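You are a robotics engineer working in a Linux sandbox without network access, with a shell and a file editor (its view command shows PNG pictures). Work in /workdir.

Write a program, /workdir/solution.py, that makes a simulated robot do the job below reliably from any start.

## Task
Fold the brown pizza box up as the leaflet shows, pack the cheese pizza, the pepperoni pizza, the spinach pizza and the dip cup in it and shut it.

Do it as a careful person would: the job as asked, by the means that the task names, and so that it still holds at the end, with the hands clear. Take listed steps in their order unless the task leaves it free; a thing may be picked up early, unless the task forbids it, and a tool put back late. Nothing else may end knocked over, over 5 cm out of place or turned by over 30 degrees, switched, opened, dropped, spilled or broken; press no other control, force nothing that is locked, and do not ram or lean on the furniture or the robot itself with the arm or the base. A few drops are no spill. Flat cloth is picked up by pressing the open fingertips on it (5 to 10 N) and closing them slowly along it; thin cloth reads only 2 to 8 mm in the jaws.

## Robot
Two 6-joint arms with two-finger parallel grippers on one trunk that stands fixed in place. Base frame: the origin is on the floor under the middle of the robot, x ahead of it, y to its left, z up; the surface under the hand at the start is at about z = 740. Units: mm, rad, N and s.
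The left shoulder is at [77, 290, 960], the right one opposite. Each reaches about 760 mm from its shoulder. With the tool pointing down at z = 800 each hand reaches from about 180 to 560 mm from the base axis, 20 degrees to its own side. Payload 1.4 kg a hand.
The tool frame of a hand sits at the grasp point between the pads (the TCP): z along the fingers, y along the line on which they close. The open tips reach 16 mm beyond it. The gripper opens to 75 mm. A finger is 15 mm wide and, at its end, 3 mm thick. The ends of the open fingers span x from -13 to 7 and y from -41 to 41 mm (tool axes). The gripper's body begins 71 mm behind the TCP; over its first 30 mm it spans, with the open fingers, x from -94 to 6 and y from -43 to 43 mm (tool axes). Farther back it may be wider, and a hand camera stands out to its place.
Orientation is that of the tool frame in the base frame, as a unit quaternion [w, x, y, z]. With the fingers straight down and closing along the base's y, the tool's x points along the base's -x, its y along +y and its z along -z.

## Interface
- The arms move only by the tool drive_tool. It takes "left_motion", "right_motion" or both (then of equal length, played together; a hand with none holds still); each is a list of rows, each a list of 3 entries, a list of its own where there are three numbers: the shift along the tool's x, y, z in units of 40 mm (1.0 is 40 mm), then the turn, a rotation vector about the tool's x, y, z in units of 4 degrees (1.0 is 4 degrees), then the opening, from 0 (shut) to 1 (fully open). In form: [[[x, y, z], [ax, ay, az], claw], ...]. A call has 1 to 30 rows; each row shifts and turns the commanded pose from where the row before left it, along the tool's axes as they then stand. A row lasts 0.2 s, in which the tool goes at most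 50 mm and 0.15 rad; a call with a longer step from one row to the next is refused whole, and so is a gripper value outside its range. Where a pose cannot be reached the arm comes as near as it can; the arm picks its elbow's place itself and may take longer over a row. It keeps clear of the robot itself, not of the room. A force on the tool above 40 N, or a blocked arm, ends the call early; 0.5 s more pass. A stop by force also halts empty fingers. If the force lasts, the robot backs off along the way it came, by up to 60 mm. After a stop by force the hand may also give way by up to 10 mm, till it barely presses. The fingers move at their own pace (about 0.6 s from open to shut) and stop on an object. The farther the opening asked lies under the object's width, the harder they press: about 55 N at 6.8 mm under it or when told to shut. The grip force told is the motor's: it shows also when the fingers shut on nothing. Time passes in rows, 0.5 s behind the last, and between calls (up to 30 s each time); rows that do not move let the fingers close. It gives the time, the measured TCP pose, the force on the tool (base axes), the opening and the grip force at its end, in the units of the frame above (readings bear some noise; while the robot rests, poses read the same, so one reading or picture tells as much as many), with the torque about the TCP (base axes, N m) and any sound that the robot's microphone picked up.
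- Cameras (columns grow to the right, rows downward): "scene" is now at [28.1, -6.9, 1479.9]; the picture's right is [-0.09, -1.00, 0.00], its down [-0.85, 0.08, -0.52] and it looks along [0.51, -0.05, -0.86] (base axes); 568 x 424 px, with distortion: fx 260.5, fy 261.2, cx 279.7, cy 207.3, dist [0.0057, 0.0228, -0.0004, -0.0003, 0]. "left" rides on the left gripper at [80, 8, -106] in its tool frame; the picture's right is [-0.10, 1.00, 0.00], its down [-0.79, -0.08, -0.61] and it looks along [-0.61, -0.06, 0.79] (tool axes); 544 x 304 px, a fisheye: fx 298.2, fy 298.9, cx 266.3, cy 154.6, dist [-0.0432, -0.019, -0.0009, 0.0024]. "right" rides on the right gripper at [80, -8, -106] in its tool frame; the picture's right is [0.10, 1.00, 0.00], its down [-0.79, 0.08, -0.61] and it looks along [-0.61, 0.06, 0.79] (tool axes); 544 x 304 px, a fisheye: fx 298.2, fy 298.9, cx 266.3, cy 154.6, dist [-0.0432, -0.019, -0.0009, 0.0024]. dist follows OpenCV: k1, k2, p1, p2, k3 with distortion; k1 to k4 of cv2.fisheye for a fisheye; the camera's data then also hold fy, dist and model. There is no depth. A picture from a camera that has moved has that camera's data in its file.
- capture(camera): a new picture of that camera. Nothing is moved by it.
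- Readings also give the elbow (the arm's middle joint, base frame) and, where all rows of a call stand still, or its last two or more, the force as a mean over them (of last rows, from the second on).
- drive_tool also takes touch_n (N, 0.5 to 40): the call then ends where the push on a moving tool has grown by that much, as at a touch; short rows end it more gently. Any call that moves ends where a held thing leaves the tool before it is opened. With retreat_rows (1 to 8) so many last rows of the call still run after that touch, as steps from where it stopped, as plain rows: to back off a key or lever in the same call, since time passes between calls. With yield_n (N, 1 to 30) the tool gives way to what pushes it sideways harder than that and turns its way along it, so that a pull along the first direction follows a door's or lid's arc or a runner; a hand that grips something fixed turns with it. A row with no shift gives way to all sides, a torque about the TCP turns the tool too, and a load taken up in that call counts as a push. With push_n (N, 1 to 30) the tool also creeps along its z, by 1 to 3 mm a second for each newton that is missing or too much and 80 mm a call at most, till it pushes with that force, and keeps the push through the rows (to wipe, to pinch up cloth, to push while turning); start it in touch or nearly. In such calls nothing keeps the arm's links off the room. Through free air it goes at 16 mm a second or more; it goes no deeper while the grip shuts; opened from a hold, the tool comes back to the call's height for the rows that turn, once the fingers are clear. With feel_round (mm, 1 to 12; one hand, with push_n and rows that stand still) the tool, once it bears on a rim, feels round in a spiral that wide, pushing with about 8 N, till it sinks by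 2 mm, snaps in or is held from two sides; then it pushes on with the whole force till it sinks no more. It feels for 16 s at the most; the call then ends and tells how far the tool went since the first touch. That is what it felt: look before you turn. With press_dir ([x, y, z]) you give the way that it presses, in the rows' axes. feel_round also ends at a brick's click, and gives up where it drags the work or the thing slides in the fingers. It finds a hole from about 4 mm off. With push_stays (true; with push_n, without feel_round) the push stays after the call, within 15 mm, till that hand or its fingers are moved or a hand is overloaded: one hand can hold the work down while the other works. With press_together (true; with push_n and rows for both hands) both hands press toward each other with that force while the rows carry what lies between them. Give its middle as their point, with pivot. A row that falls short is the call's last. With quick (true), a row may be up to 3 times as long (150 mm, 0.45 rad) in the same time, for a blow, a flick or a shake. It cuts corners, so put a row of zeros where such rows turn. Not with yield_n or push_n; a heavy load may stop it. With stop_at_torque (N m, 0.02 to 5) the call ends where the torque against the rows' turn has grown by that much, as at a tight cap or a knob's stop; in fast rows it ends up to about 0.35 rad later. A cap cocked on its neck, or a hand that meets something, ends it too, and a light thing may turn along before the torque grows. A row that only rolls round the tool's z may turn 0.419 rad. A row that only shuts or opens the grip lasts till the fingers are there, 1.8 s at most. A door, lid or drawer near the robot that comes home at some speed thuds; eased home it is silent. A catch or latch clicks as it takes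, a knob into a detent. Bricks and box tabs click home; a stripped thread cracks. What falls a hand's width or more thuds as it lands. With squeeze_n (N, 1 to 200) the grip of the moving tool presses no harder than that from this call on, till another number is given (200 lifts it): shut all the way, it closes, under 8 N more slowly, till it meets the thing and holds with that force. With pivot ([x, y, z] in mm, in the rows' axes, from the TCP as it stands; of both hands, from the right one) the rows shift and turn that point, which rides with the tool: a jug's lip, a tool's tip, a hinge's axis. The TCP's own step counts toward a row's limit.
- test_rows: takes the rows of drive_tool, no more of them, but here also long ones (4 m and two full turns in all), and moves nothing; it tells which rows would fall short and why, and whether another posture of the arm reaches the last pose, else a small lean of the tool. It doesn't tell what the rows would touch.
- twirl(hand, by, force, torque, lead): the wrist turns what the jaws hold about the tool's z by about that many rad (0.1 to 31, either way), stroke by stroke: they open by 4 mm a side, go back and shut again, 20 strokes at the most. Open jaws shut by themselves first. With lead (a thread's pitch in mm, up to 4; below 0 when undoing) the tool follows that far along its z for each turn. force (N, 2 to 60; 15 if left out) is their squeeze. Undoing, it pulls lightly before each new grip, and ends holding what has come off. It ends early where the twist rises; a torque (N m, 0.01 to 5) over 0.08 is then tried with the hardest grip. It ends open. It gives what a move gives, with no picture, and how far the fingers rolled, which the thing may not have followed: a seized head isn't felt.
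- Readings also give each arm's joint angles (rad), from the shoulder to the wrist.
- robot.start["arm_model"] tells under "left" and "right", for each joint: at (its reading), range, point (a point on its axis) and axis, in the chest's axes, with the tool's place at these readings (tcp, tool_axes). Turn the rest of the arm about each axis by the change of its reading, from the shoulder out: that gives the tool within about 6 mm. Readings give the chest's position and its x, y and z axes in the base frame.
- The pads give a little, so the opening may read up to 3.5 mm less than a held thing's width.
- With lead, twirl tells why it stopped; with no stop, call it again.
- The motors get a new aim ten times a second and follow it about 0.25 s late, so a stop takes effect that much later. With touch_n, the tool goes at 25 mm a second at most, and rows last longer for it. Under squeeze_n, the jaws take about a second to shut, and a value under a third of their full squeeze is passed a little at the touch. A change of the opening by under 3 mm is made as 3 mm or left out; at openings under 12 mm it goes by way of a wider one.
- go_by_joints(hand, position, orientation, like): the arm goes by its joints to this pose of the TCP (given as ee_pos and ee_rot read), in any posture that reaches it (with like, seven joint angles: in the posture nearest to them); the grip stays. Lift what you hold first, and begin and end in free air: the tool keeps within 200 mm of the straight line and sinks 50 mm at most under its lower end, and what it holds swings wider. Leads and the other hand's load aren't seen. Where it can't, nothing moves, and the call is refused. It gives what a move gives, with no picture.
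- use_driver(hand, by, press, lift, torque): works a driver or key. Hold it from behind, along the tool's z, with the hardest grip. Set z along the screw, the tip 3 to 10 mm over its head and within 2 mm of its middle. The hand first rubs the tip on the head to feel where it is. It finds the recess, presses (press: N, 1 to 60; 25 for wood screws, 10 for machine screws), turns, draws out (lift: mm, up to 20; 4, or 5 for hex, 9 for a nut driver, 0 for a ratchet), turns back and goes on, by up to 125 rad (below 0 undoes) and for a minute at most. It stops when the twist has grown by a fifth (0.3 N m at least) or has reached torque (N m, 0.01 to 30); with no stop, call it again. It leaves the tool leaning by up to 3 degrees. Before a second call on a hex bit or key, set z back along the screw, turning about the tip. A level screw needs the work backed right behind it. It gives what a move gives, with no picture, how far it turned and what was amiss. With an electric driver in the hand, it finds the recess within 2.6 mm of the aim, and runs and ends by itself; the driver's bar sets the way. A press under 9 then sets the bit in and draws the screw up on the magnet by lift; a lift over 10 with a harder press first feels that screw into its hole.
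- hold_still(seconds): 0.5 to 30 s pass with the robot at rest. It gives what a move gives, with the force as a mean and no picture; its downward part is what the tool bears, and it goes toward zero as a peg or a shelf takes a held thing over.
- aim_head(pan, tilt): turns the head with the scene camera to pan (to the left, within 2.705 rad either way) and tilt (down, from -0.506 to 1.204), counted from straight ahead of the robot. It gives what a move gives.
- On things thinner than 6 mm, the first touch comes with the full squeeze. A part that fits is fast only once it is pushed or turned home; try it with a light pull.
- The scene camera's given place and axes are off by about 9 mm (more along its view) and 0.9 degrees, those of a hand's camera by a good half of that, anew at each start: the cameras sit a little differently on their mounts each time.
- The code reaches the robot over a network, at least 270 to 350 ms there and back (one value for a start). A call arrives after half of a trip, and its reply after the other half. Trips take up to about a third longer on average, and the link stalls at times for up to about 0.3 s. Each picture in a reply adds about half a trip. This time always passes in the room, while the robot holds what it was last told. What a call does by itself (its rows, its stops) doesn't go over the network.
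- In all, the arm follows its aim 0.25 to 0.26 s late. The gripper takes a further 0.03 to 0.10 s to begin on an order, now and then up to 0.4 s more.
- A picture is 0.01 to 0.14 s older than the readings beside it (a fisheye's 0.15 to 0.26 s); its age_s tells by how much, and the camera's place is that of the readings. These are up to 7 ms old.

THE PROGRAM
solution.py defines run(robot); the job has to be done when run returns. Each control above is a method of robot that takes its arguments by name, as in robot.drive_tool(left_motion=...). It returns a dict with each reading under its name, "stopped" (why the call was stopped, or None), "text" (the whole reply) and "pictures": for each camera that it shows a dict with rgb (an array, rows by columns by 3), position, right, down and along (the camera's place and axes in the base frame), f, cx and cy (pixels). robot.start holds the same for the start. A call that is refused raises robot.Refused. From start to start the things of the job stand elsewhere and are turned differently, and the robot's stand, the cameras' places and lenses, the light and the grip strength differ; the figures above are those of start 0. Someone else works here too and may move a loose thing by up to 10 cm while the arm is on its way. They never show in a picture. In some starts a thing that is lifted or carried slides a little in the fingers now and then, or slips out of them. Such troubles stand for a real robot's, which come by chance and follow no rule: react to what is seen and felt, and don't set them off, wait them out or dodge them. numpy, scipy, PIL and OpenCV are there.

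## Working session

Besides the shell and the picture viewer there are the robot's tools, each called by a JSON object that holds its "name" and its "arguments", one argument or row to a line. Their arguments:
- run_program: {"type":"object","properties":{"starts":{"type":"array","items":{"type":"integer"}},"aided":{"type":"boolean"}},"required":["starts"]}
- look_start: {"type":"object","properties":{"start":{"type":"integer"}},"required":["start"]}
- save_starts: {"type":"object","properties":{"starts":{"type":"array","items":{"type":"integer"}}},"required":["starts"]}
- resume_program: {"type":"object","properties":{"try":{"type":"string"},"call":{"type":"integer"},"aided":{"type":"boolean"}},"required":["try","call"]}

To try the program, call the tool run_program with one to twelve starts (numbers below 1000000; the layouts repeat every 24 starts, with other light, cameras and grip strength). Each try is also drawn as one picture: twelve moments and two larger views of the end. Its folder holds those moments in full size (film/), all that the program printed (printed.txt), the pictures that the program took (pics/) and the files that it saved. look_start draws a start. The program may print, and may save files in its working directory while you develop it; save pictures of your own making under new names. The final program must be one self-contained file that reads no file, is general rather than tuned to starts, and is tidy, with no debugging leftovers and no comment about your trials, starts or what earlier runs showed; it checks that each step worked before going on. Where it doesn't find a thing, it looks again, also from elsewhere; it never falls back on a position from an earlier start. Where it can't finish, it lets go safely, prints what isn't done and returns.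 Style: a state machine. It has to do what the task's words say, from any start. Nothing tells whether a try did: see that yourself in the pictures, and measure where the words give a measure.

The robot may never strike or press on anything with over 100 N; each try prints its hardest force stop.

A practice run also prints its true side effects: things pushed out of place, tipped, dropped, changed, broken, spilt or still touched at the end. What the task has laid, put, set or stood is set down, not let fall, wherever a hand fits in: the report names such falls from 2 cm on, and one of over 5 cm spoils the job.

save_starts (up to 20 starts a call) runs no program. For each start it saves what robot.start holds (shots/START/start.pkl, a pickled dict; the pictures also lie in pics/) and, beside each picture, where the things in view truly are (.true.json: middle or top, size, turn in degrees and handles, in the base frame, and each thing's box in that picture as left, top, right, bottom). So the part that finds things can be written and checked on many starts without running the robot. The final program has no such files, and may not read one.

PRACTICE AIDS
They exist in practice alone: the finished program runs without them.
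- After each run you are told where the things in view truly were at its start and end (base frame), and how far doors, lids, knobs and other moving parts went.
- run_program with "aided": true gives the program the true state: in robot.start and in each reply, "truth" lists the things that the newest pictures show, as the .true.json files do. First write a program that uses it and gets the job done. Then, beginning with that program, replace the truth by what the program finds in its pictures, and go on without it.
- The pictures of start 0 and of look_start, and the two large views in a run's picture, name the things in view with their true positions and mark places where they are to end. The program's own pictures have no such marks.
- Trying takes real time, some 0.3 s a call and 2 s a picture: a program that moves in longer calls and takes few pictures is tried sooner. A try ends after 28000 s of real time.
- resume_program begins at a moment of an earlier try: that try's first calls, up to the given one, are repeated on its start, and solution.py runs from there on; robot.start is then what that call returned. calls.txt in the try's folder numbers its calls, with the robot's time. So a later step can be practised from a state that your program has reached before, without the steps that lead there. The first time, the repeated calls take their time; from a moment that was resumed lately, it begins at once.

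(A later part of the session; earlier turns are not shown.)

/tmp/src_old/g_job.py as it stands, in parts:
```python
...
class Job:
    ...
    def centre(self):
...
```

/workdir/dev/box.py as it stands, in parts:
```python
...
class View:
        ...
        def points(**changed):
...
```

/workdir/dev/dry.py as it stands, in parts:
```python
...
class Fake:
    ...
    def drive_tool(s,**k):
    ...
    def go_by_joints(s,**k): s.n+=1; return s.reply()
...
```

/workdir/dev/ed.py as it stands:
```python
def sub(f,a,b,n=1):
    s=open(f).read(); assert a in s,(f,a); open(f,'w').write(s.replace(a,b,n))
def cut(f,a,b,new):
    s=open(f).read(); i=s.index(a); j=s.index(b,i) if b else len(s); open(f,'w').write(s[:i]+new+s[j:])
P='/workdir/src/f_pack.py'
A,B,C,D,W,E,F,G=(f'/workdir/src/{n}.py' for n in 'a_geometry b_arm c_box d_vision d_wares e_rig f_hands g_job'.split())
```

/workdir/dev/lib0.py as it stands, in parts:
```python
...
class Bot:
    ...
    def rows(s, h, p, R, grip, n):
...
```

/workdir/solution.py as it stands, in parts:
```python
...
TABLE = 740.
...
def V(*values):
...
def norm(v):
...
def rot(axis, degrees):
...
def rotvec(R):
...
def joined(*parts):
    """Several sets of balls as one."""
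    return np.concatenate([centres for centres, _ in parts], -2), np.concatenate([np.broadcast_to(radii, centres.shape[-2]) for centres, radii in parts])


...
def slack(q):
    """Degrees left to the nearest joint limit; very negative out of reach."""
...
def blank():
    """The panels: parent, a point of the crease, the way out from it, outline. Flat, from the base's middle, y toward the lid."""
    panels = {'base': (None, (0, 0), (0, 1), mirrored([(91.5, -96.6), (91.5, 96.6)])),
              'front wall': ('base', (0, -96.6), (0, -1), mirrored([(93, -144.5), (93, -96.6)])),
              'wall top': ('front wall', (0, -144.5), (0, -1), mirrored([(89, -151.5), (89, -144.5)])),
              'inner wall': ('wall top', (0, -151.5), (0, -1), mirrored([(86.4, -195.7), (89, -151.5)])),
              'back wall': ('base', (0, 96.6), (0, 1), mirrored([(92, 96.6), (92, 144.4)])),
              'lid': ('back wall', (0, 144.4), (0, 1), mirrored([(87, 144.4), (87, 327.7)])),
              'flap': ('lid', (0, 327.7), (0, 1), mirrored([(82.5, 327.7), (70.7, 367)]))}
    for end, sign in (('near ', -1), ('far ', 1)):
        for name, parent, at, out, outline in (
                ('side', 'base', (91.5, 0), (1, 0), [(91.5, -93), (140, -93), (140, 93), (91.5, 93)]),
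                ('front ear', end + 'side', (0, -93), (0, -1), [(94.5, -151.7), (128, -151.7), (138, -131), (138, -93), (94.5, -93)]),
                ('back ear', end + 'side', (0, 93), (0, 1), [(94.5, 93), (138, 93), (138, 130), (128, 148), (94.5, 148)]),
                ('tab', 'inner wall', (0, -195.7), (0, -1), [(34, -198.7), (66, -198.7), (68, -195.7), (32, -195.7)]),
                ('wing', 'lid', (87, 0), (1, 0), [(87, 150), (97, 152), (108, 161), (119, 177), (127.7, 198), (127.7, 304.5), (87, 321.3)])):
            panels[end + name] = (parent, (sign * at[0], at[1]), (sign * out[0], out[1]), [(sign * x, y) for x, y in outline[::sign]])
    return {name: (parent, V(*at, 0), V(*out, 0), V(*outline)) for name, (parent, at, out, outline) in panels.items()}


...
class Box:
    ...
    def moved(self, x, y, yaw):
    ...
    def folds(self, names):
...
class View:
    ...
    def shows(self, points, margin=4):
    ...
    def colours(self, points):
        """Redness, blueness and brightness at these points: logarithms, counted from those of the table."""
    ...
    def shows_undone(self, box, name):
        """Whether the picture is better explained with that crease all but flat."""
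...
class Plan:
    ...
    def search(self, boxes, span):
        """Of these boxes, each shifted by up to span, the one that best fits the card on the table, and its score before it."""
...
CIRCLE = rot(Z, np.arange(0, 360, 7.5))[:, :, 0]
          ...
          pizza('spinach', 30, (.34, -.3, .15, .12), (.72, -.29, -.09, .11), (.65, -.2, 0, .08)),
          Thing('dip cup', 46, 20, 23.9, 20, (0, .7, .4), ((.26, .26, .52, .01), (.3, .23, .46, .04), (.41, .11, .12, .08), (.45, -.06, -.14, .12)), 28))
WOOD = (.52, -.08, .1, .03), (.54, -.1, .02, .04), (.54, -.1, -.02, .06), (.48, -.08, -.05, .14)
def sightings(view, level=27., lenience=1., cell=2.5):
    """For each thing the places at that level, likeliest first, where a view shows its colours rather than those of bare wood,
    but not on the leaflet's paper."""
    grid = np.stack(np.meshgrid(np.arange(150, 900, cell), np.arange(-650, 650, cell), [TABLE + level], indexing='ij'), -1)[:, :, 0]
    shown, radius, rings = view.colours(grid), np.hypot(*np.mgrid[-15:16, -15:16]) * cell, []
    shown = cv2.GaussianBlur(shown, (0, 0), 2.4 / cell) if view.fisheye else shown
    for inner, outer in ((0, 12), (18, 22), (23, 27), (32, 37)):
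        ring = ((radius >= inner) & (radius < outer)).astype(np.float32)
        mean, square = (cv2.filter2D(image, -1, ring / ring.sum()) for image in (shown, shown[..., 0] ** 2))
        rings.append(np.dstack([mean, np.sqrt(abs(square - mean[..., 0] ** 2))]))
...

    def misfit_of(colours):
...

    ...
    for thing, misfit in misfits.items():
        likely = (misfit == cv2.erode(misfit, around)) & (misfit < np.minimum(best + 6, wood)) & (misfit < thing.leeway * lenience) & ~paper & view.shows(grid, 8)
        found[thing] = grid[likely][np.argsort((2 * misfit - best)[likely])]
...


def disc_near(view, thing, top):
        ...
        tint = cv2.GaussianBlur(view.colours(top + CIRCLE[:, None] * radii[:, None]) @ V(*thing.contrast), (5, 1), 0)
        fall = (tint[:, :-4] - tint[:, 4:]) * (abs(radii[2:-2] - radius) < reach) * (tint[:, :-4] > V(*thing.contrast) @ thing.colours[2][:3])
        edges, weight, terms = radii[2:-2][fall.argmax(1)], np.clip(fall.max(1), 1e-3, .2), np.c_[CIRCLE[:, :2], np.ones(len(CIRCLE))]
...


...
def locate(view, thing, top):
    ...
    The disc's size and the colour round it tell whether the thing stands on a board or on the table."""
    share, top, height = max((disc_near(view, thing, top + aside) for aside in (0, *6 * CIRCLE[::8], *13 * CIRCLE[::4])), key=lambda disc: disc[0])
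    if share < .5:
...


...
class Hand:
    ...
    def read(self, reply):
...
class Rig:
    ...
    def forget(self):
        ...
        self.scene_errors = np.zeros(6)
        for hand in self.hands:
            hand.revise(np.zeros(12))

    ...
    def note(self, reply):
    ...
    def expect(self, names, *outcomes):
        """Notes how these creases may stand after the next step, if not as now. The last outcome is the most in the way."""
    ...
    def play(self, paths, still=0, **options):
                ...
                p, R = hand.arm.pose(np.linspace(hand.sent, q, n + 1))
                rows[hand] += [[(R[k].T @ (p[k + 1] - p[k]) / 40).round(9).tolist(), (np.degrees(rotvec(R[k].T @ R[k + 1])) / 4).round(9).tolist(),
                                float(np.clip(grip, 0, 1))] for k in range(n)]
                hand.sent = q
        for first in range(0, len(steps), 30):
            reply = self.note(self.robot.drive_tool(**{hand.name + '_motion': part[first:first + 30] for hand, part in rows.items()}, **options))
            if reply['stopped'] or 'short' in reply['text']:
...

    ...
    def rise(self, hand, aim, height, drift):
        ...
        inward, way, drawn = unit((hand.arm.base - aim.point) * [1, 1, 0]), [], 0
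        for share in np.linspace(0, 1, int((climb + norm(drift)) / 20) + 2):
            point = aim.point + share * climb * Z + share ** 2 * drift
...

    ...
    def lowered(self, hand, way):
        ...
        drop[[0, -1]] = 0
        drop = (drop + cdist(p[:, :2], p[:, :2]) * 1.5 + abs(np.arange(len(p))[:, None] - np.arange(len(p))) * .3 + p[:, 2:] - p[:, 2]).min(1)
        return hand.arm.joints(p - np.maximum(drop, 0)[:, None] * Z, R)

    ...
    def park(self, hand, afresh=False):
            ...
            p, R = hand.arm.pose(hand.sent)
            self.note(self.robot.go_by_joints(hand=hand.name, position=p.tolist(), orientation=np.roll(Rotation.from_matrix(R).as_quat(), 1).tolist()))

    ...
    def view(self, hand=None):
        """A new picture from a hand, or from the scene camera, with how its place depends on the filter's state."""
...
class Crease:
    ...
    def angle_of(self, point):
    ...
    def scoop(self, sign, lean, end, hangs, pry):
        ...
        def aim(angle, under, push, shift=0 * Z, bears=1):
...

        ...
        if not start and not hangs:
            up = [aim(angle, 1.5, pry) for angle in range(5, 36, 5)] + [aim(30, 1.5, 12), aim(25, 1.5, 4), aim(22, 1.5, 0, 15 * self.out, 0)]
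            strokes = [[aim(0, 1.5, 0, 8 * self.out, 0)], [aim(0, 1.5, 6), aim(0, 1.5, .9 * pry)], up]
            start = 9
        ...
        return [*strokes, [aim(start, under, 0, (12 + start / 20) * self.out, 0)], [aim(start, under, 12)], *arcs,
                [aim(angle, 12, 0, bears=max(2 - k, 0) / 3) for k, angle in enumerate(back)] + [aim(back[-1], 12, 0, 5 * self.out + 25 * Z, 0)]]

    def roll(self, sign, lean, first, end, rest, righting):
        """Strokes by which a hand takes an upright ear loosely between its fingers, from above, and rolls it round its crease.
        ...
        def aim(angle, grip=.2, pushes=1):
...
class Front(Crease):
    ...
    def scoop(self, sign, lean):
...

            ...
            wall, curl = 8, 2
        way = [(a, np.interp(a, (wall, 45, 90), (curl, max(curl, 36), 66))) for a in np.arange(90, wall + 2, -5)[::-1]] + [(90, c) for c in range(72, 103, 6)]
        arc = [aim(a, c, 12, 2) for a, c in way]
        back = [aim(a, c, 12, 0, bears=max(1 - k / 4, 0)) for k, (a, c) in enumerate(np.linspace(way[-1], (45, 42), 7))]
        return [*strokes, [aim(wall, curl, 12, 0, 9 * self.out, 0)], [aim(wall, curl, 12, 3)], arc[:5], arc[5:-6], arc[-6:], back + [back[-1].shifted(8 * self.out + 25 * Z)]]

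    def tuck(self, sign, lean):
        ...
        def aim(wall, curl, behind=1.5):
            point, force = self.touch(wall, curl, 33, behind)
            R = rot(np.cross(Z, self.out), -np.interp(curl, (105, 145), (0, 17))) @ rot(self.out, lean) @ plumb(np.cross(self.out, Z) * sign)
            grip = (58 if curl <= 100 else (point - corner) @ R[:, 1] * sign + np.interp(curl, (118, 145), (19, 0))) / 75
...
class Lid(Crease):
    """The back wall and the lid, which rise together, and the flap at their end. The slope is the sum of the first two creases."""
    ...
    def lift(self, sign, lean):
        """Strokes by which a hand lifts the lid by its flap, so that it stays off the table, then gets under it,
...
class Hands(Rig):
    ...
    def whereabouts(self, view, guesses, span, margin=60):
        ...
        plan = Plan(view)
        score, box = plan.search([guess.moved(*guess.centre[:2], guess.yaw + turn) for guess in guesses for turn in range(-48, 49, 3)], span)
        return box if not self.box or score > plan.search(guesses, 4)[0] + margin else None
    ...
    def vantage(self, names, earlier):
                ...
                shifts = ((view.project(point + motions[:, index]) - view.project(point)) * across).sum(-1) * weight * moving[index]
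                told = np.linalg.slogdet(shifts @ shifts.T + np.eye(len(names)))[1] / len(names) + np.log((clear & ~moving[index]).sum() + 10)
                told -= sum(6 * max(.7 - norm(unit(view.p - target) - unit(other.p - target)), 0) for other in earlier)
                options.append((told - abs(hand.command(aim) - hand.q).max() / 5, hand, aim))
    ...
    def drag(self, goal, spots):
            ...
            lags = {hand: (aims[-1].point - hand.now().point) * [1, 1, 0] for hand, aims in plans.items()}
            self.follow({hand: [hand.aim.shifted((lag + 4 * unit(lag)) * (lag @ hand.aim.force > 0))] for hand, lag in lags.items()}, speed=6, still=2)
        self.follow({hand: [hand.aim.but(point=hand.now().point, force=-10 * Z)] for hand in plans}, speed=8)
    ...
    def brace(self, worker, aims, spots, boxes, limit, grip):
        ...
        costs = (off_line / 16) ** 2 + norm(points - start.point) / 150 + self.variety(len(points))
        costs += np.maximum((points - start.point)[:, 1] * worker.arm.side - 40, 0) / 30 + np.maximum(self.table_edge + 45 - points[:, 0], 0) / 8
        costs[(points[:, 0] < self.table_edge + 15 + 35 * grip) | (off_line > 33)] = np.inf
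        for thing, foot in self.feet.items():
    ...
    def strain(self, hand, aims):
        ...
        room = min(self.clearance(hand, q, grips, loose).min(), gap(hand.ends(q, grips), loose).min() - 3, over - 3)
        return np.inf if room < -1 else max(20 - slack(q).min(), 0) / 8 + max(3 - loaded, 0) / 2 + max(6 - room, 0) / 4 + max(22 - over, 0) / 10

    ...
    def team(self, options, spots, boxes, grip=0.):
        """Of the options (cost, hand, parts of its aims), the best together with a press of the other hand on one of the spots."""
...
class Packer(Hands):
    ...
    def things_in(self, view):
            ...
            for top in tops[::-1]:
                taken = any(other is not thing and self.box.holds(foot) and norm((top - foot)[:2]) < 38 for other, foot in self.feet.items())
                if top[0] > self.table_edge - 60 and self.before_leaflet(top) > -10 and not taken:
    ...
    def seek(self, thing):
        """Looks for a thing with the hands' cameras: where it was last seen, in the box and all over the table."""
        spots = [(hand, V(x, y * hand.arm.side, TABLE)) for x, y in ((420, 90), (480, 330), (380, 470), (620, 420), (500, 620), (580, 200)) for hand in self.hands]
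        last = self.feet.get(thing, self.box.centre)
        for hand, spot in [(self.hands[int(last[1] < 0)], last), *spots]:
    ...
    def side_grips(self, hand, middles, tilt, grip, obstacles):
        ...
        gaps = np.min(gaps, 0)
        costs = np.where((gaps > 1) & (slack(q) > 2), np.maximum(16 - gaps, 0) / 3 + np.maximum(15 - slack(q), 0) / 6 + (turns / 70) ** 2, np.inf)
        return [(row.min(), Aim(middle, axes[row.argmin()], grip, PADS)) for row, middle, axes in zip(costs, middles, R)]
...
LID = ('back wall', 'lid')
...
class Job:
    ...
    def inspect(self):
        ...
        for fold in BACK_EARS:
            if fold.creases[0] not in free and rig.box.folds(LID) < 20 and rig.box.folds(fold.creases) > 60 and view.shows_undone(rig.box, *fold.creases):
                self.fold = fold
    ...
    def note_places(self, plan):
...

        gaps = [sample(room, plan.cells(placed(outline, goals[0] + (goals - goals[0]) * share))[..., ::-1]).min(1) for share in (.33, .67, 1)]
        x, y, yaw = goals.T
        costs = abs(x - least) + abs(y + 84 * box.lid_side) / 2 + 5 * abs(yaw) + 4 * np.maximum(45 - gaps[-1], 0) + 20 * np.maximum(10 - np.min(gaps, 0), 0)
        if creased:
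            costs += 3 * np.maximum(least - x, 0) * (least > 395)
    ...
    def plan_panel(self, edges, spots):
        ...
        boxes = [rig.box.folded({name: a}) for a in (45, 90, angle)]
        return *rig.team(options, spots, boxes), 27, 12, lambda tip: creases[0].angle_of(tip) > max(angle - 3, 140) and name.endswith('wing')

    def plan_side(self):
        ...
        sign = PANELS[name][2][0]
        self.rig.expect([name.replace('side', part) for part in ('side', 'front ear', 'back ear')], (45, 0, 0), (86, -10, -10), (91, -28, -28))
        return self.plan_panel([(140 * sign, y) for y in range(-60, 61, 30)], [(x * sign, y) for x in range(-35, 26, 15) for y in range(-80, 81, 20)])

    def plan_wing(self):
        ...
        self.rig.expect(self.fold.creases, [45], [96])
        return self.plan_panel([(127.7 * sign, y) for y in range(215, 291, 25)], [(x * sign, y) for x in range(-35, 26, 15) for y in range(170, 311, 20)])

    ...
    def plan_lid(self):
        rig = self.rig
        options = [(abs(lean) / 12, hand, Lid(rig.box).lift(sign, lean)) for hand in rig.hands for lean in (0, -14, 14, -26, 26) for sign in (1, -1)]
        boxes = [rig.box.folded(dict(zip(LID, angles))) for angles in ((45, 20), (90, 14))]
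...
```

```bash
cd /workdir; cp solution.py /tmp/before.py; cat > /tmp/e.py <<'P'
exec(open('/workdir/dev/ed.py').read())
def wrap(f,a,b,indent,paren=None):
    s=open(f).read(); assert s.count(a+' '+b)==1,(f,a,b,s.count(a+' '+b)); s=s.replace(a+' '+b,a+'\n'+' '*indent+b); open(f,'w').write(s)
sub(B,"    return np.concatenate([centres for centres, _ in parts], -2), np.concatenate([np.broadcast_to(radii, centres.shape[-2]) for centres, radii in parts])",
"    return (np.concatenate([centres for centres, _ in parts], -2),\n            np.concatenate([np.broadcast_to(radii, centres.shape[-2]) for centres, radii in parts]))")
wrap(C,"('wing', 'lid', (87, 0), (1, 0),","[(87, 150)",17)
wrap(W,"(0, .7, .4),","((.26, .26",16)
sub(W,"        likely = (misfit == cv2.erode(misfit, around)) & (misfit < np.minimum(best + 6, wood)) & (misfit < thing.leeway * lenience) & ~paper & view.shows(grid, 8)",
"        likely = ((misfit == cv2.erode(misfit, around)) & (misfit < np.minimum(best + 6, wood)) & (misfit < thing.leeway * lenience)\n                  & ~paper & view.shows(grid, 8))")
sub(W,"        fall = (tint[:, :-4] - tint[:, 4:]) * (abs(radii[2:-2] - radius) < reach) * (tint[:, :-4] > V(*thing.contrast) @ thing.colours[2][:3])",
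"        fall = ((tint[:, :-4] - tint[:, 4:]) * (abs(radii[2:-2] - radius) < reach)\n                * (tint[:, :-4] > V(*thing.contrast) @ thing.colours[2][:3]))")
wrap(W,"*13 * CIRCLE[::4])),","key=lambda disc",29)
sub(E,"""round(9).tolist(), (np.degrees(rotvec(R[k].T @ R[k + 1])) / 4).round(9).tolist(),""","""round(9).tolist(),
                                (np.degrees(rotvec(R[k].T @ R[k + 1])) / 4).round(9).tolist(),""")
sub(E,"""            reply = self.note(self.robot.drive_tool(**{hand.name + '_motion': part[first:first + 30] for hand, part in rows.items()}, **options))""",
"""            motions = {hand.name + '_motion': part[first:first + 30] for hand, part in rows.items()}
            reply = self.note(self.robot.drive_tool(**motions, **options))""")
sub(E,"""        drop = (drop + cdist(p[:, :2], p[:, :2]) * 1.5 + abs(np.arange(len(p))[:, None] - np.arange(len(p))) * .3 + p[:, 2:] - p[:, 2]).min(1)""",
"""        apart = abs(np.arange(len(p))[:, None] - np.arange(len(p)))
        drop = (drop + cdist(p[:, :2], p[:, :2]) * 1.5 + apart * .3 + p[:, 2:] - p[:, 2]).min(1)""")
sub(E,"""            self.note(self.robot.go_by_joints(hand=hand.name, position=p.tolist(), orientation=np.roll(Rotation.from_matrix(R).as_quat(), 1).tolist()))""",
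"""            orientation = np.roll(Rotation.from_matrix(R).as_quat(), 1)
            self.note(self.robot.go_by_joints(hand=hand.name, position=p.tolist(), orientation=orientation.tolist()))""")
sub(F,"""for angle in range(5, 36, 5)] + [aim(30, 1.5, 12), aim(25, 1.5, 4), aim(22, 1.5, 0, 15 * self.out, 0)]""","""for angle in range(5, 36, 5)]
            up += [aim(30, 1.5, 12), aim(25, 1.5, 4), aim(22, 1.5, 0, 15 * self.out, 0)]""")
wrap(F,"for k, angle in enumerate(back)]","+ [aim(back[-1]",16)
sub(F,"""[::-1]] + [(90, c) for c in range(72, 103, 6)]""","""[::-1]]
        way += [(90, c) for c in range(72, 103, 6)]""")
wrap(F,"arc[5:-6], arc[-6:],","back + [back[-1]",16)
sub(F,"""            R = rot(np.cross(Z, self.out), -np.interp(curl, (105, 145), (0, 17))) @ rot(self.out, lean)""","""            slant = np.interp(curl, (105, 145), (0, 17))
            R = rot(np.cross(Z, self.out), -slant) @ rot(self.out, lean)""")
sub(F,"""        score, box = plan.search([guess.moved(*guess.centre[:2], guess.yaw + turn) for guess in guesses for turn in range(-48, 49, 3)], span)""",
"""        turned = [guess.moved(*guess.centre[:2], guess.yaw + turn) for guess in guesses for turn in range(-48, 49, 3)]
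        score, box = plan.search(turned, span)""")
sub(F,"""[1] / len(names) + np.log((clear & ~moving[index]).sum() + 10)""","""[1] / len(names)
                told += np.log((clear & ~moving[index]).sum() + 10)""")
wrap(F,"for hand, lag in lags.items()},","speed=6",24)
sub(F,"""- 40, 0) / 30 + np.maximum(self.table_edge + 45 - points[:, 0], 0) / 8""","""- 40, 0) / 30
        costs += np.maximum(self.table_edge + 45 - points[:, 0], 0) / 8""")
sub(F,"""        return np.inf if room < -1 else max(20""","""        if room < -1:
            return np.inf
        return max(20""")
wrap(P,"norm((top - foot)[:2]) < 38","for other, foot",28)
sub(P,"""        spots = [(hand, V(x, y * hand.arm.side, TABLE)) for x, y in ((420, 90), (480, 330), (380, 470), (620, 420), (500, 620), (580, 200)) for hand in self.hands]""",
"""        spots = [(hand, V(x, y * hand.arm.side, TABLE))
                 for x, y in ((420, 90), (480, 330), (380, 470), (620, 420), (500, 620), (580, 200)) for hand in self.hands]""")
sub(P,"""        costs = np.where((gaps > 1) & (slack(q) > 2), np.maximum(16 - gaps, 0) / 3 + np.maximum(15 - slack(q), 0) / 6 + (turns / 70) ** 2, np.inf)""",
"""        costs = np.maximum(16 - gaps, 0) / 3 + np.maximum(15 - slack(q), 0) / 6 + (turns / 70) ** 2
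        costs = np.where((gaps > 1) & (slack(q) > 2), costs, np.inf)""")
sub(G,"""            if fold.creases[0] not in free and rig.box.folds(LID) < 20 and rig.box.folds(fold.creases) > 60 and view.shows_undone(rig.box, *fold.creases):""",
"""            made = fold.creases[0] not in free and rig.box.folds(fold.creases) > 60
            if made and rig.box.folds(LID) < 20 and view.shows_undone(rig.box, *fold.creases):""")
wrap(G,"[..., ::-1]).min(1)","for share in",16)
sub(G,""" + 5 * abs(yaw) + 4 * np.maximum(45""",""" + 5 * abs(yaw)
        costs += 4 * np.maximum(45""")
sub(G,"""        return *rig.team(options, spots, boxes), 27, 12, lambda tip: creases[0].angle_of(tip) > max(angle - 3, 140) and name.endswith('wing')""",
"""        enough = max(angle - 3, 140) if name.endswith('wing') else np.inf
        return *rig.team(options, spots, boxes), 27, 12, lambda tip: creases[0].angle_of(tip) > enough""")
sub(G,"""        self.rig.expect([name.replace('side', part) for part in ('side', 'front ear', 'back ear')], (45,""","""        names = [name.replace('side', part) for part in ('side', 'front ear', 'back ear')]
        self.rig.expect(names, (45,""")
wrap(G,"for y in range(-60, 61, 30)],","[(x * sign",31)
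wrap(G,"for y in range(215, 291, 25)],","[(x * sign",31)
wrap(G,"Lid(rig.box).lift(sign, lean))","for hand in",19)
P
python3 /tmp/e.py; dev/clean.sh; cat dev/dry.py | head -40; (OMP_NUM_THREADS=1 timeout 500 python3 dev/dry.py 1 & OMP_NUM_THREADS=1 timeout 500 python3 dev/dry.py 21; wait) 2>&1 | tail -12 | cut -c1-600
```

```text
undefined []
unused ['run'] []
2180 lines; >140: 0  >150: 0 max 140
# kinematic dry run of the whole job on a layout: dry.py start...
exec(open('/workdir/dev/off.py').read())
import sys, traceback, copy
cv2.setNumThreads(1)
if os.environ.get('UP'): exec(open('/workdir/src/g_job.py').read().replace("        elif loose:","        elif loose and box.folds(LID) > 35:"))
class Fake:
    Refused=KeyError
    def __init__(s,n): s.n=0; s.t=0; s.start=start(n); s.guard=99
    def bind(s,job): s.job=job; s.pose={h.name:h.arm.pose(h.sent) for h in job.rig.hands}; s.grip={h.name:h.aim.grip for h in job.rig.hands}
    def reply(s):
        r={'stopped':None,'text':'','clock':s.t}
        for h in s.job.rig.hands:
            p,R=s.pose[h.name]; r[h.name+'_ee_pos']=p; r[h.name+'_ee_rot']=np.roll(Rotation.from_matrix(R).as_quat(),1); r[h.name+'_width']=max(75*s.grip[h.name],s.job.thing.width-1 if s.job.thing else 2.5)
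            low=min((p+R@V(2,y*s.grip[h.name],16))[2] for y in (-37.5,37.5)); r[h.name+'_force']=[0,0,8 if low<742 else 0]
        return r
    def drive_tool(s,**k):
        s.n+=1; n=max(len(v) for a,v in k.items() if a.endswith('_motion')); s.t+=.2*n+.85
        for i in range(n):
            for h in HANDS:
                if h+'_motion' in k:
                    d,w,g=k[h+'_motion'][i]; p,R=s.pose[h]; assert norm(V(*d))*40<=50 and norm(np.radians(V(*w)*4))<=.15,(d,w)
                    s.pose[h]=(p+R@V(*d)*40,R@rotmat(np.radians(V(*w)*4))); s.grip[h]=g
            s.guard=min(s.guard,gap(*[h.balls(h.arm.joints(*s.pose[h.name]),s.grip[h.name],GUARD) for h in s.job.rig.hands]))
        return s.reply()
    def hold_still(s,seconds): s.n+=1; s.t+=seconds; return s.reply()
    def go_by_joints(s,**k): s.n+=1; return s.reply()
LOUD=os.environ.get('LOUD')
def say(*a):
    global COST
    if a[0] in('team','transfer'): COST=a[1] if a[0]=='team' else f'({a[2]},{a[4]})'
    if LOUD: print('    ',*a)
def peek(*a): pass
truly=measured=peek
Rig.view=lambda s,h=None: None
Hand.now=(lambda old: lambda s,tip=TIPS,grip=None: s.aim.by_tip(tip).but(force=0*Z) if hasattr(s,'aim') else old(s,tip,grip))(Hand.now)
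Rig.felt=Hands.expect_box=lambda *a: None
Hand.load=lambda s: s.aim.force
Hands.bear_down=lambda *a: None
Lid.felt_by=lambda s,h: (0,176)
def dry(n,first=None):
The box is folded, packed and shut.
1 278.0 shift[390. -30.] side4.4 side3.4 ear1.3 ear3.6 front2.7 tuck1.7 ear3.7 ear3.3 wing3.3 wing4.8 flap1.8 h59 pack(0.1,0) h64 pack(0.6,0) h62 pack(2.2,0) h67 pack(2.2,0) lid4.7 shut press_lid t=1446 cpu=77
The box is folded, packed and shut.
21 267.59999999999997 shift[380.  84.] side4.0 side3.4 ear1.6 ear2.8 front2.7 tuck1.7 ear3.6 ear2.7 wing3.4 wing3.1 flap1.6 h66 pack(0.7,0) h58 pack(0.0,0) h66 pack(3.0,0) h65 pack(1.6,22) lid5.0 shut press_lid t=1439 cpu=81
```

```bash
cd /workdir; dev/clean.sh; cp solution.py clean_093.py
```

```text
undefined []
unused ['run'] []
2180 lines; >140: 0  >150: 0 max 140
```

{"name": "run_program", "arguments": {
  "starts": [2401,2403,2404,2407,2410,2413,2415,2416,2417,2418,2419,2421]
}}

```text
start 2401: the program ran to its end; ended at 2003 s after 638 calls; force stops 0; side effects: none; picture: runs/093_start2401/film.png
truly, at the start (base frame, mm): brown pizza box middle [479.0, -20.0, 741.0], turned 19.0 degrees; cheese pizza middle [494.0, 480.0, 760.0], turned 90.0 degrees; brown pizza box inside top [479.0, -18.0, 743.0], turned 19.0 degrees; pepperoni pizza middle [490.0, -421.0, 760.0], turned 26.0 degrees; spinach pizza middle [394.0, 481.0, 760.0], turned 170.0 degrees; dip cup middle [513.0, -324.0, 762.0], turned -14.0 degrees; serving board middle [444.0, 480.0, 746.0], turned 90.0 degrees; brown pizza box left side middle [370.0, -57.0, 741.0], turned to 0.0 degrees (shut 90.0, open 0.0); brown pizza box left front ear middle [409.0, -173.0, 741.0], turned to -0.0 degrees (shut 90.0, open 0.0);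 brown pizza box left back ear middle [332.0, 57.0, 741.0], turned to 0.0 degrees (shut 90.0, open 0.0); brown pizza box front wall middle [518.0, -134.0, 741.0], turned to -0.0 degrees (shut 90.0, open 0.0); brown pizza box lid flap middle [369.0, 309.0, 741.0], turned to 0.0 degrees (shut 90.0, open 0.0); brown pizza box wall top middle [527.0, -160.0, 741.0], turned to -0.0 degrees (shut 90.0, open 0.0); brown pizza box inner wall middle [535.0, -186.0, 741.0], turned to 0.0 degrees (shut 90.0, open 0.0); brown pizza box back wall middle [441.0, 95.0, 741.0], turned to -0.0 degrees (shut 90.0, open 0.0); serving board middle [501.0, -373.0, 746.0], turned -14.0 degrees
truly, at the end (base frame, mm): brown pizza box middle [402.0, -34.0, 741.0], turned 2.0 degrees; cheese pizza middle [354.0, 7.0, 751.0], turned -7.0 degrees; brown pizza box inside top [402.0, -33.0, 743.0], turned 2.0 degrees; pepperoni pizza middle [361.0, -70.0, 751.0], turned 90.0 degrees; spinach pizza middle [439.0, 11.0, 751.0], turned 5.0 degrees; dip cup middle [444.0, -68.0, 753.0], turned 123.0 degrees; serving board middle [444.0, 480.0, 746.0], turned 90.0 degrees; serving board middle [501.0, -373.0, 746.0], turned -14.0 degrees
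truly, parts that move: brown pizza box left side turns from 90 (shut) to 0 (open) degrees: 0 at the start, 0 to 157.3 on the way, 89.4 at the end; brown pizza box left front ear turns from 90 (shut) to 0 (open) degrees: -0 at the start, -67.3 to 146.9 on the way, 89.6 at the end; brown pizza box left back ear turns from 90 (shut) to 0 (open) degrees: 0 at the start, -67.3 to 149 on the way, 89.5 at the end; brown pizza box front wall turns from 90 (shut) to 0 (open) degrees: -0 at the start, -1.2 to 90.6 on the way, 89.5 at the end; brown pizza box lid flap turns from 90 (shut) to 0 (open) degrees: 0 at the start, 0 to 104.6 on the way, 86.2 at the end; brown pizza box wall top turns from 90 (shut) to 0 (open) degrees: -0 at the start, -0 to 98.3 on the way, 79.5 at the end; brown pizza box inner wall turns from 90 (shut) to 0 (open) degrees: 0 at the start, 0 to 111.3 on the way, 99.5 at the end; brown pizza box back wall turns from 90 (shut) to 0 (open) degrees: -0 at the start, -0.2 to 90.6 on the way, 87.5 at the end
The box is folded, packed and shut.

start 2403: the program ran to its end; ended at 2076 s after 668 calls; force stops 0; side effects: none; picture: runs/093_start2403/film.png
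truly, at the start (base frame, mm): brown pizza box middle [499.0, 74.0, 741.0], turned 4.0 degrees; cheese pizza middle [417.0, 507.0, 760.0], turned -29.0 degrees; brown pizza box inside top [498.0, 75.0, 743.0], turned 4.0 degrees; pepperoni pizza middle [495.0, -275.0, 760.0], turned 155.0 degrees; spinach pizza middle [466.0, 595.0, 760.0], turned 51.0 degrees; dip cup middle [405.0, -317.0, 762.0], turned 115.0 degrees; brown pizza box left front ear middle [392.0, -57.0, 741.0], turned to -0.0 degrees (shut 90.0, open 0.0); brown pizza box left side middle [383.0, 66.0, 741.0], turned to 0.0 degrees (shut 90.0, open 0.0); serving board middle [441.0, 551.0, 746.0], turned -29.0 degrees; brown pizza box wall top middle [509.0, -74.0, 741.0], turned to -0.0 degrees (shut 90.0, open 0.0); brown pizza box front wall middle [507.0, -47.0, 741.0], turned to -0.0 degrees (shut 90.0, open 0.0); brown pizza box inner wall middle [511.0, -101.0, 741.0], turned to 0.0 degrees (shut 90.0, open 0.0); serving board middle [450.0, -296.0, 746.0], turned 115.0 degrees; brown pizza box lid flap middle [475.0, 420.0, 741.0], turned to 0.0 degrees (shut 90.0, open 0.0); brown pizza box left back ear middle [375.0, 186.0, 741.0], turned to 0.0 degrees (shut 90.0, open 0.0); brown pizza box left lid wing middle [376.0, 305.0, 741.0], turned to 0.0 degrees (shut 90.0, open 0.0)
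truly, at the end (base frame, mm): brown pizza box middle [396.0, -84.0, 741.0], turned -1.0 degrees; cheese pizza middle [348.0, -37.0, 751.0], turned -96.0 degrees; brown pizza box inside top [396.0, -82.0, 743.0], turned -1.0 degrees; pepperoni pizza middle [352.0, -120.0, 751.0], turned -162.0 degrees; spinach pizza middle [436.0, -41.0, 751.0], turned -18.0 degrees; serving board middle [441.0, 551.0, 746.0], turned -29.0 degrees; serving board middle [450.0, -296.0, 746.0], turned 115.0 degrees; brown pizza box wall top middle [394.0, -178.0, 790.0], turned to 80.6 degrees (shut 90.0, open 0.0); brown pizza box front wall middle [394.0, -181.0, 766.0], turned to 89.5 degrees (shut 90.0, open 0.0); brown pizza box inner wall middle [394.0, -174.0, 767.0], turned to 98.4 degrees (shut 90.0, open 0.0); brown pizza box lid flap middle [394.0, -169.0, 768.0], turned to 86.6 degrees (shut 90.0, open 0.0)
truly, parts that move: brown pizza box left front ear turns from 90 (shut) to 0 (open) degrees: -0 at the start, -38.8 to 145.7 on the way, 89.6 at the end; brown pizza box left side turns from 90 (shut) to 0 (open) degrees: 0 at the start, 0 to 149.2 on the way, 89.3 at the end; brown pizza box wall top turns from 90 (shut) to 0 (open) degrees: -0 at the start, -0 to 97.7 on the way, 80.6 at the end; brown pizza box front wall turns from 90 (shut) to 0 (open) degrees: -0 at the start, -0.3 to 90.6 on the way, 89.5 at the end; brown pizza box inner wall turns from 90 (shut) to 0 (open) degrees: 0 at the start, 0 to 110.8 on the way, 98.4 at the end; brown pizza box lid flap turns from 90 (shut) to 0 (open) degrees: 0 at the start, 0 to 105.1 on the way, 86.6 at the end; brown pizza box left back ear turns from 90 (shut) to 0 (open) degrees: 0 at the start, -38.7 to 148.3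 on the way, 89.6 at the end; brown pizza box left lid wing turns from 90 (shut) to 0 (open) degrees: 0 at the start, 0 to 151.5 on the way, 90.3 at the end
The box is folded, packed and shut.

start 2404: the program ran to its end; ended at 1960 s after 625 calls; force stops 0; side effects: none; picture: runs/093_start2404/film.png
truly, at the start (base frame, mm): brown pizza box middle [466.0, -72.0, 741.0], turned 5.0 degrees; cheese pizza middle [469.0, 381.0, 760.0], turned -53.0 degrees; brown pizza box inside top [466.0, -70.0, 743.0], turned 5.0 degrees; pepperoni pizza middle [594.0, -483.0, 760.0], turned 113.0 degrees; spinach pizza middle [548.0, 441.0, 760.0], turned 27.0 degrees; dip cup middle [498.0, -454.0, 762.0], turned 73.0 degrees; brown pizza box left front ear middle [362.0, -204.0, 741.0], turned to -0.0 degrees (shut 90.0, open 0.0); brown pizza box left side middle [351.0, -82.0, 741.0], turned to 0.0 degrees (shut 90.0, open 0.0); brown pizza box front wall middle [477.0, -192.0, 741.0], turned to -0.0 degrees (shut 90.0, open 0.0); brown pizza box wall top middle [479.0, -219.0, 741.0], turned to -0.0 degrees (shut 90.0, open 0.0); brown pizza box inner wall middle [482.0, -246.0, 741.0], turned to 0.0 degrees (shut 90.0, open 0.0); serving board middle [508.0, 411.0, 746.0], turned -53.0 degrees; brown pizza box left back ear middle [340.0, 37.0, 741.0], turned to 0.0 degrees (shut 90.0, open 0.0); brown pizza box lid flap middle [433.0, 274.0, 741.0], turned to 0.0 degrees (shut 90.0, open 0.0); brown pizza box right front ear middle [592.0, -183.0, 741.0], turned to -0.0 degrees (shut 90.0, open 0.0); brown pizza box back wall middle [454.0, 49.0, 741.0], turned to -0.0 degrees (shut 90.0, open 0.0)
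truly, at the end (base frame, mm): brown pizza box middle [390.0, -91.0, 741.0], turned -1.0 degrees; cheese pizza middle [348.0, -51.0, 751.0], turned -100.0 degrees; spinach pizza middle [430.0, -49.0, 751.0], turned -54.0 degrees; serving board middle [508.0, 411.0, 746.0], turned -53.0 degrees; serving board middle [546.0, -468.0, 746.0], turned 73.0 degrees; brown pizza box wall top middle [389.0, -185.0, 790.0], turned to 79.8 degrees (shut 90.0, open 0.0); brown pizza box left front ear middle [326.0, -184.0, 766.0], turned to 89.6 degrees (shut 90.0, open 0.0); brown pizza box front wall middle [389.0, -188.0, 766.0], turned to 89.5 degrees (shut 90.0, open 0.0); brown pizza box inner wall middle [389.0, -181.0, 767.0], turned to 99.2 degrees (shut 90.0, open 0.0); brown pizza box lid flap middle [389.0, -176.0, 769.0], turned to 86.7 degrees (shut 90.0, open 0.0)
truly, parts that move: brown pizza box left front ear turns from 90 (shut) to 0 (open) degrees: -0 at the start, -27.9 to 148.1 on the way, 89.6 at the end; brown pizza box left side turns from 90 (shut) to 0 (open) degrees: 0 at the start, 0 to 146.7 on the way, 89.3 at the end; brown pizza box front wall turns from 90 (shut) to 0 (open) degrees: -0 at the start, -0 to 90.8 on the way, 89.5 at the end; brown pizza box wall top turns from 90 (shut) to 0 (open) degrees: -0 at the start, -0 to 98.5 on the way, 79.8 at the end; brown pizza box inner wall turns from 90 (shut) to 0 (open) degrees: 0 at the start, 0 to 109.5 on the way, 99.2 at the end; brown pizza box left back ear turns from 90 (shut) to 0 (open) degrees: 0 at the start, -27.9 to 148.6 on the way, 89.4 at the end; brown pizza box lid flap turns from 90 (shut) to 0 (open) degrees: 0 at the start, 0 to 106.2 on the way, 86.7 at the end; brown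 pizza box right front ear turns from 90 (shut) to 0 (open) degrees: -0 at the start, -22.3 to 144.8 on the way, 89.6 at the end
make_fold: the finger has slipped off the card
The box is folded, packed and shut.

start 2407: the program ran to its end; ended at 1876 s after 605 calls; force stops 0; side effects: none; picture: runs/093_start2407/film.png
truly, at the start (base frame, mm): brown pizza box middle [450.0, 131.0, 741.0], turned 35.0 degrees; cheese pizza middle [500.0, 495.0, 760.0], turned 63.0 degrees; brown pizza box inside top [449.0, 132.0, 743.0], turned 35.0 degrees; pepperoni pizza middle [542.0, -323.0, 760.0], turned -34.0 degrees; spinach pizza middle [411.0, 540.0, 760.0], turned 143.0 degrees; dip cup middle [638.0, -296.0, 762.0], turned -74.0 degrees; brown pizza box lid flap middle [252.0, 416.0, 741.0], turned to 0.0 degrees (shut 90.0, open 0.0); serving board middle [456.0, 517.0, 746.0], turned 63.0 degrees; brown pizza box right lid wing middle [401.0, 388.0, 741.0], turned to 0.0 degrees (shut 90.0, open 0.0); brown pizza box lid middle [315.0, 325.0, 741.0], turned to -0.0 degrees (shut 90.0, open 0.0); serving board middle [590.0, -310.0, 746.0], turned -74.0 degrees; brown pizza box left lid wing middle [227.0, 268.0, 741.0], turned to 0.0 degrees (shut 90.0, open 0.0); brown pizza box right back ear middle [476.0, 295.0, 741.0], turned to 0.0 degrees (shut 90.0, open 0.0); brown pizza box back wall middle [381.0, 230.0, 741.0], turned to -0.0 degrees (shut 90.0, open 0.0); brown pizza box left front ear middle [425.0, -36.0, 741.0], turned to -0.0 degrees (shut 90.0, open 0.0)
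truly, at the end (base frame, mm): brown pizza box middle [397.0, -49.0, 741.0], turned 1.0 degrees; serving board middle [456.0, 517.0, 746.0], turned 63.0 degrees; serving board middle [590.0, -310.0, 746.0], turned -74.0 degrees; brown pizza box wall top middle [398.0, -142.0, 790.0], turned to 79.7 degrees (shut 90.0, open 0.0)
truly, parts that move: brown pizza box lid flap turns from 90 (shut) to 0 (open) degrees: 0 at the start, 0 to 104.5 on the way, 86.4 at the end; brown pizza box right lid wing turns from 90 (shut) to 0 (open) degrees: 0 at the start, 0 to 150.6 on the way, 90.3 at the end; brown pizza box lid turns from 90 (shut) to 0 (open) degrees: -0 at the start, -1.6 to 93.3 on the way, 93.3 at the end; brown pizza box left lid wing turns from 90 (shut) to 0 (open) degrees: 0 at the start, 0 to 158.7 on the way, 93.9 at the end; brown pizza box right back ear turns from 90 (shut) to 0 (open) degrees: 0 at the start, -34.1 to 143.8 on the way, 89.4 at the end; brown pizza box back wall turns from 90 (shut) to 0 (open) degrees: -0 at the start, -0.5 to 90.6 on the way, 87.4 at the end; brown pizza box left front ear turns from 90 (shut) to 0 (open) degrees: -0 at the start, -54.9 to 150.1 on the way, 89.6 at the end; brown pizza box left back ear turns from 90 (shut) to 0 (open) degrees: 0 at the start, -54.8 to 149.1 on the way, 89.4 at the end
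The box is folded, packed and shut.

start 2410: the program ran to its end; ended at 2145 s after 700 calls; force stops 0; side effects: none; picture: runs/093_start2410/film.png
truly, at the start (base frame, mm): brown pizza box middle [379.0, -66.0, 741.0], turned 11.0 degrees; cheese pizza middle [440.0, 418.0, 760.0], turned 7.0 degrees; brown pizza box inside top [379.0, -64.0, 743.0], turned 11.0 degrees; pepperoni pizza middle [405.0, -429.0, 760.0], turned -26.0 degrees; spinach pizza middle [429.0, 517.0, 760.0], turned 87.0 degrees; dip cup middle [496.0, -388.0, 762.0], turned -66.0 degrees; serving board middle [435.0, 467.0, 746.0], turned 7.0 degrees; serving board middle [450.0, -408.0, 746.0], turned -66.0 degrees; brown pizza box lid flap middle [312.0, 275.0, 741.0], turned to 0.0 degrees (shut 90.0, open 0.0); brown pizza box inner wall middle [413.0, -237.0, 741.0], turned to 0.0 degrees (shut 90.0, open 0.0); brown pizza box left front ear middle [289.0, -208.0, 741.0], turned to -0.0 degrees (shut 90.0, open 0.0); brown pizza box right lid wing middle [436.0, 190.0, 741.0], turned to 0.0 degrees (shut 90.0, open 0.0); brown pizza box wall top middle [408.0, -211.0, 741.0], turned to -0.0 degrees (shut 90.0, open 0.0); brown pizza box lid middle [333.0, 166.0, 741.0], turned to 0.0 degrees (shut 90.0, open 0.0); brown pizza box front wall middle [402.0, -184.0, 741.0], turned to -0.0 degrees (shut 90.0, open 0.0); brown pizza box left lid wing middle [229.0, 149.0, 741.0], turned to 0.0 degrees (shut 90.0, open 0.0)
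truly, at the end (base frame, mm): brown pizza box middle [392.0, -103.0, 741.0], turned -1.0 degrees; cheese pizza middle [352.0, -59.0, 751.0], turned -49.0 degrees; brown pizza box inside top [392.0, -101.0, 743.0], turned -1.0 degrees; pepperoni pizza middle [353.0, -135.0, 751.0], turned 38.0 degrees; spinach pizza middle [431.0, -61.0, 751.0], turned -78.0 degrees; serving board middle [435.0, 467.0, 746.0], turned 7.0 degrees; serving board middle [450.0, -408.0, 746.0], turned -66.0 degrees; brown pizza box wall top middle [390.0, -196.0, 790.0], turned to 90.2 degrees (shut 90.0, open 0.0); brown pizza box front wall middle [390.0, -200.0, 766.0], turned to 89.4 degrees (shut 90.0, open 0.0); brown pizza box inner wall middle [390.0, -192.0, 766.0], turned to 89.0 degrees (shut 90.0, open 0.0); brown pizza box lid flap middle [390.0, -188.0, 770.0], turned to 87.0 degrees (shut 90.0, open 0.0)
truly, parts that move: brown pizza box lid flap turns from 90 (shut) to 0 (open) degrees: 0 at the start, 0 to 108.5 on the way, 87 at the end; brown pizza box inner wall turns from 90 (shut) to 0 (open) degrees: 0 at the start, 0 to 110.7 on the way, 89 at the end; brown pizza box left front ear turns from 90 (shut) to 0 (open) degrees: -0 at the start, -34.5 to 147.8 on the way, 89.6 at the end; brown pizza box right lid wing turns from 90 (shut) to 0 (open) degrees: 0 at the start, 0 to 158.6 on the way, 87.7 at the end; brown pizza box wall top turns from 90 (shut) to 0 (open) degrees: -0 at the start, -0 to 98.4 on the way, 90.2 at the end; brown pizza box lid turns from 90 (shut) to 0 (open) degrees: 0 at the start, -1.5 to 92.6 on the way, 92.6 at the end; brown pizza box front wall turns from 90 (shut) to 0 (open) degrees: -0 at the start, -0.8 to 90.6 on the way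, 89.4 at the end; brown pizza box left lid wing turns from 90 (shut) to 0 (open) degrees: 0 at the start, 0 to 159.4 on the way, 94.8 at the end
make_fold: the finger has slipped off the card
make_fold: the finger has slipped off the card
The box is folded, packed and shut.

start 2413: the program ran to its end; ended at 2146 s after 697 calls; force stops 0; side effects: none; picture: runs/093_start2413/film.png
truly, at the start (base frame, mm): brown pizza box middle [415.0, -120.0, 741.0], turned 16.0 degrees; cheese pizza middle [473.0, 366.0, 760.0], turned 41.0 degrees; brown pizza box inside top [414.0, -118.0, 743.0], turned 16.0 degrees; pepperoni pizza middle [462.0, -565.0, 760.0], turned 25.0 degrees; spinach pizza middle [407.0, 441.0, 760.0], turned 121.0 degrees; dip cup middle [488.0, -468.0, 762.0], turned -15.0 degrees; brown pizza box left front ear middle [337.0, -270.0, 741.0], turned to -0.0 degrees (shut 90.0, open 0.0); brown pizza box left side middle [304.0, -152.0, 741.0], turned to 0.0 degrees (shut 90.0, open 0.0); brown pizza box front wall middle [448.0, -236.0, 741.0], turned to -0.0 degrees (shut 90.0, open 0.0); brown pizza box wall top middle [455.0, -263.0, 741.0], turned to -0.0 degrees (shut 90.0, open 0.0); brown pizza box inner wall middle [463.0, -288.0, 741.0], turned to 0.0 degrees (shut 90.0, open 0.0); serving board middle [440.0, 404.0, 746.0], turned 41.0 degrees; brown pizza box left back ear middle [271.0, -36.0, 741.0], turned to 0.0 degrees (shut 90.0, open 0.0); brown pizza box lid flap middle [319.0, 214.0, 741.0], turned to 0.0 degrees (shut 90.0, open 0.0); brown pizza box right front ear middle [559.0, -206.0, 741.0], turned to -0.0 degrees (shut 90.0, open 0.0); brown pizza box back wall middle [381.0, -4.0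, 741.0], turned to -0.0 degrees (shut 90.0, open 0.0)
truly, at the end (base frame, mm): brown pizza box middle [391.0, -119.0, 741.0], turned 3.0 degrees; cheese pizza middle [345.0, -81.0, 751.0], turned -6.0 degrees; brown pizza box inside top [391.0, -117.0, 743.0], turned 3.0 degrees; pepperoni pizza middle [350.0, -157.0, 751.0], turned 144.0 degrees; spinach pizza middle [423.0, -77.0, 751.0], turned -35.0 degrees; serving board middle [475.0, -517.0, 746.0], turned -15.0 degrees; serving board middle [440.0, 404.0, 746.0], turned 41.0 degrees; brown pizza box wall top middle [395.0, -212.0, 790.0], turned to 88.8 degrees (shut 90.0, open 0.0); brown pizza box front wall middle [395.0, -216.0, 766.0], turned to 89.4 degrees (shut 90.0, open 0.0); brown pizza box inner wall middle [395.0, -208.0, 766.0], turned to 90.4 degrees (shut 90.0, open 0.0); brown pizza box lid flap middle [394.0, -204.0, 769.0], turned to 86.9 degrees (shut 90.0, open 0.0)
truly, parts that move: brown pizza box left front ear turns from 90 (shut) to 0 (open) degrees: -0 at the start, -48.7 to 147.5 on the way, 89.6 at the end; brown pizza box left side turns from 90 (shut) to 0 (open) degrees: 0 at the start, 0 to 151.7 on the way, 89.2 at the end; brown pizza box front wall turns from 90 (shut) to 0 (open) degrees: -0 at the start, -0 to 90.6 on the way, 89.4 at the end; brown pizza box wall top turns from 90 (shut) to 0 (open) degrees: -0 at the start, -0 to 98.3 on the way, 88.8 at the end; brown pizza box inner wall turns from 90 (shut) to 0 (open) degrees: 0 at the start, 0 to 110.2 on the way, 90.4 at the end; brown pizza box left back ear turns from 90 (shut) to 0 (open) degrees: 0 at the start, -48.7 to 146.8 on the way, 89.4 at the end; brown pizza box lid flap turns from 90 (shut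) to 0 (open) degrees: 0 at the start, 0 to 105.7 on the way, 86.9 at the end; brown pizza box right front ear turns from 90 (shut) to 0 (open) degrees: -0 at the start, -67.6 to 151.1 on the way, 89.6 at the end
make_fold: the finger has slipped off the card
make_fold: the finger has slipped off the card
The box is folded, packed and shut.

start 2415: the program ran to its end; ended at 2239 s after 710 calls; force stops 0; side effects: none; picture: runs/093_start2415/film.png
truly, at the start (base frame, mm): brown pizza box middle [383.0, -132.0, 741.0], turned 19.0 degrees; cheese pizza middle [348.0, 320.0, 760.0], turned -67.0 degrees; brown pizza box inside top [382.0, -131.0, 743.0], turned 19.0 degrees; pepperoni pizza middle [419.0, -471.0, 760.0], turned -163.0 degrees; spinach pizza middle [440.0, 360.0, 760.0], turned 13.0 degrees; dip cup middle [380.0, -564.0, 762.0], turned 157.0 degrees; brown pizza box lid middle [304.0, 91.0, 741.0], turned to 0.0 degrees (shut 90.0, open 0.0); brown pizza box left lid wing middle [204.0, 59.0, 741.0], turned to 0.0 degrees (shut 90.0, open 0.0); brown pizza box back wall middle [343.0, -18.0, 741.0], turned to -0.0 degrees (shut 90.0, open 0.0); brown pizza box left back ear middle [234.0, -57.0, 741.0], turned to 0.0 degrees (shut 90.0, open 0.0); brown pizza box lid flap middle [268.0, 195.0, 741.0], turned to 0.0 degrees (shut 90.0, open 0.0); brown pizza box right lid wing middle [403.0, 129.0, 741.0], turned to 0.0 degrees (shut 90.0, open 0.0); brown pizza box right back ear middle [452.0, 20.0, 741.0], turned to 0.0 degrees (shut 90.0, open 0.0); brown pizza box left front ear middle [314.0, -286.0, 741.0], turned to -0.0 degrees (shut 90.0, open 0.0); brown pizza box left side middle [274.0, -171.0,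 741.0], turned to 0.0 degrees (shut 90.0, open 0.0); brown pizza box front wall middle [423.0, -246.0, 741.0], turned to -0.0 degrees (shut 90.0, open 0.0)
truly, at the end (base frame, mm): brown pizza box middle [390.0, -145.0, 741.0], turned 0.0 degrees; cheese pizza middle [347.0, -101.0, 751.0], turned -96.0 degrees; brown pizza box inside top [390.0, -144.0, 743.0], turned 0.0 degrees; pepperoni pizza middle [348.0, -180.0, 751.0], turned -100.0 degrees; spinach pizza middle [430.0, -103.0, 751.0], turned 1.0 degrees; serving board middle [399.0, -518.0, 746.0], turned 157.0 degrees; serving board middle [394.0, 340.0, 746.0], turned -67.0 degrees; brown pizza box wall top middle [389.0, -239.0, 790.0], turned to 88.4 degrees (shut 90.0, open 0.0); brown pizza box front wall middle [389.0, -242.0, 766.0], turned to 89.4 degrees (shut 90.0, open 0.0); brown pizza box inner wall middle [389.0, -235.0, 766.0], turned to 90.8 degrees (shut 90.0, open 0.0); brown pizza box lid flap middle [390.0, -231.0, 772.0], turned to 87.4 degrees (shut 90.0, open 0.0); brown pizza box left side middle [298.0, -145.0, 766.0], turned to 89.1 degrees (shut 90.0, open 0.0); brown pizza box left lid wing middle [303.0, -141.0, 772.0], turned to 89.6 degrees (shut 90.0, open 0.0)
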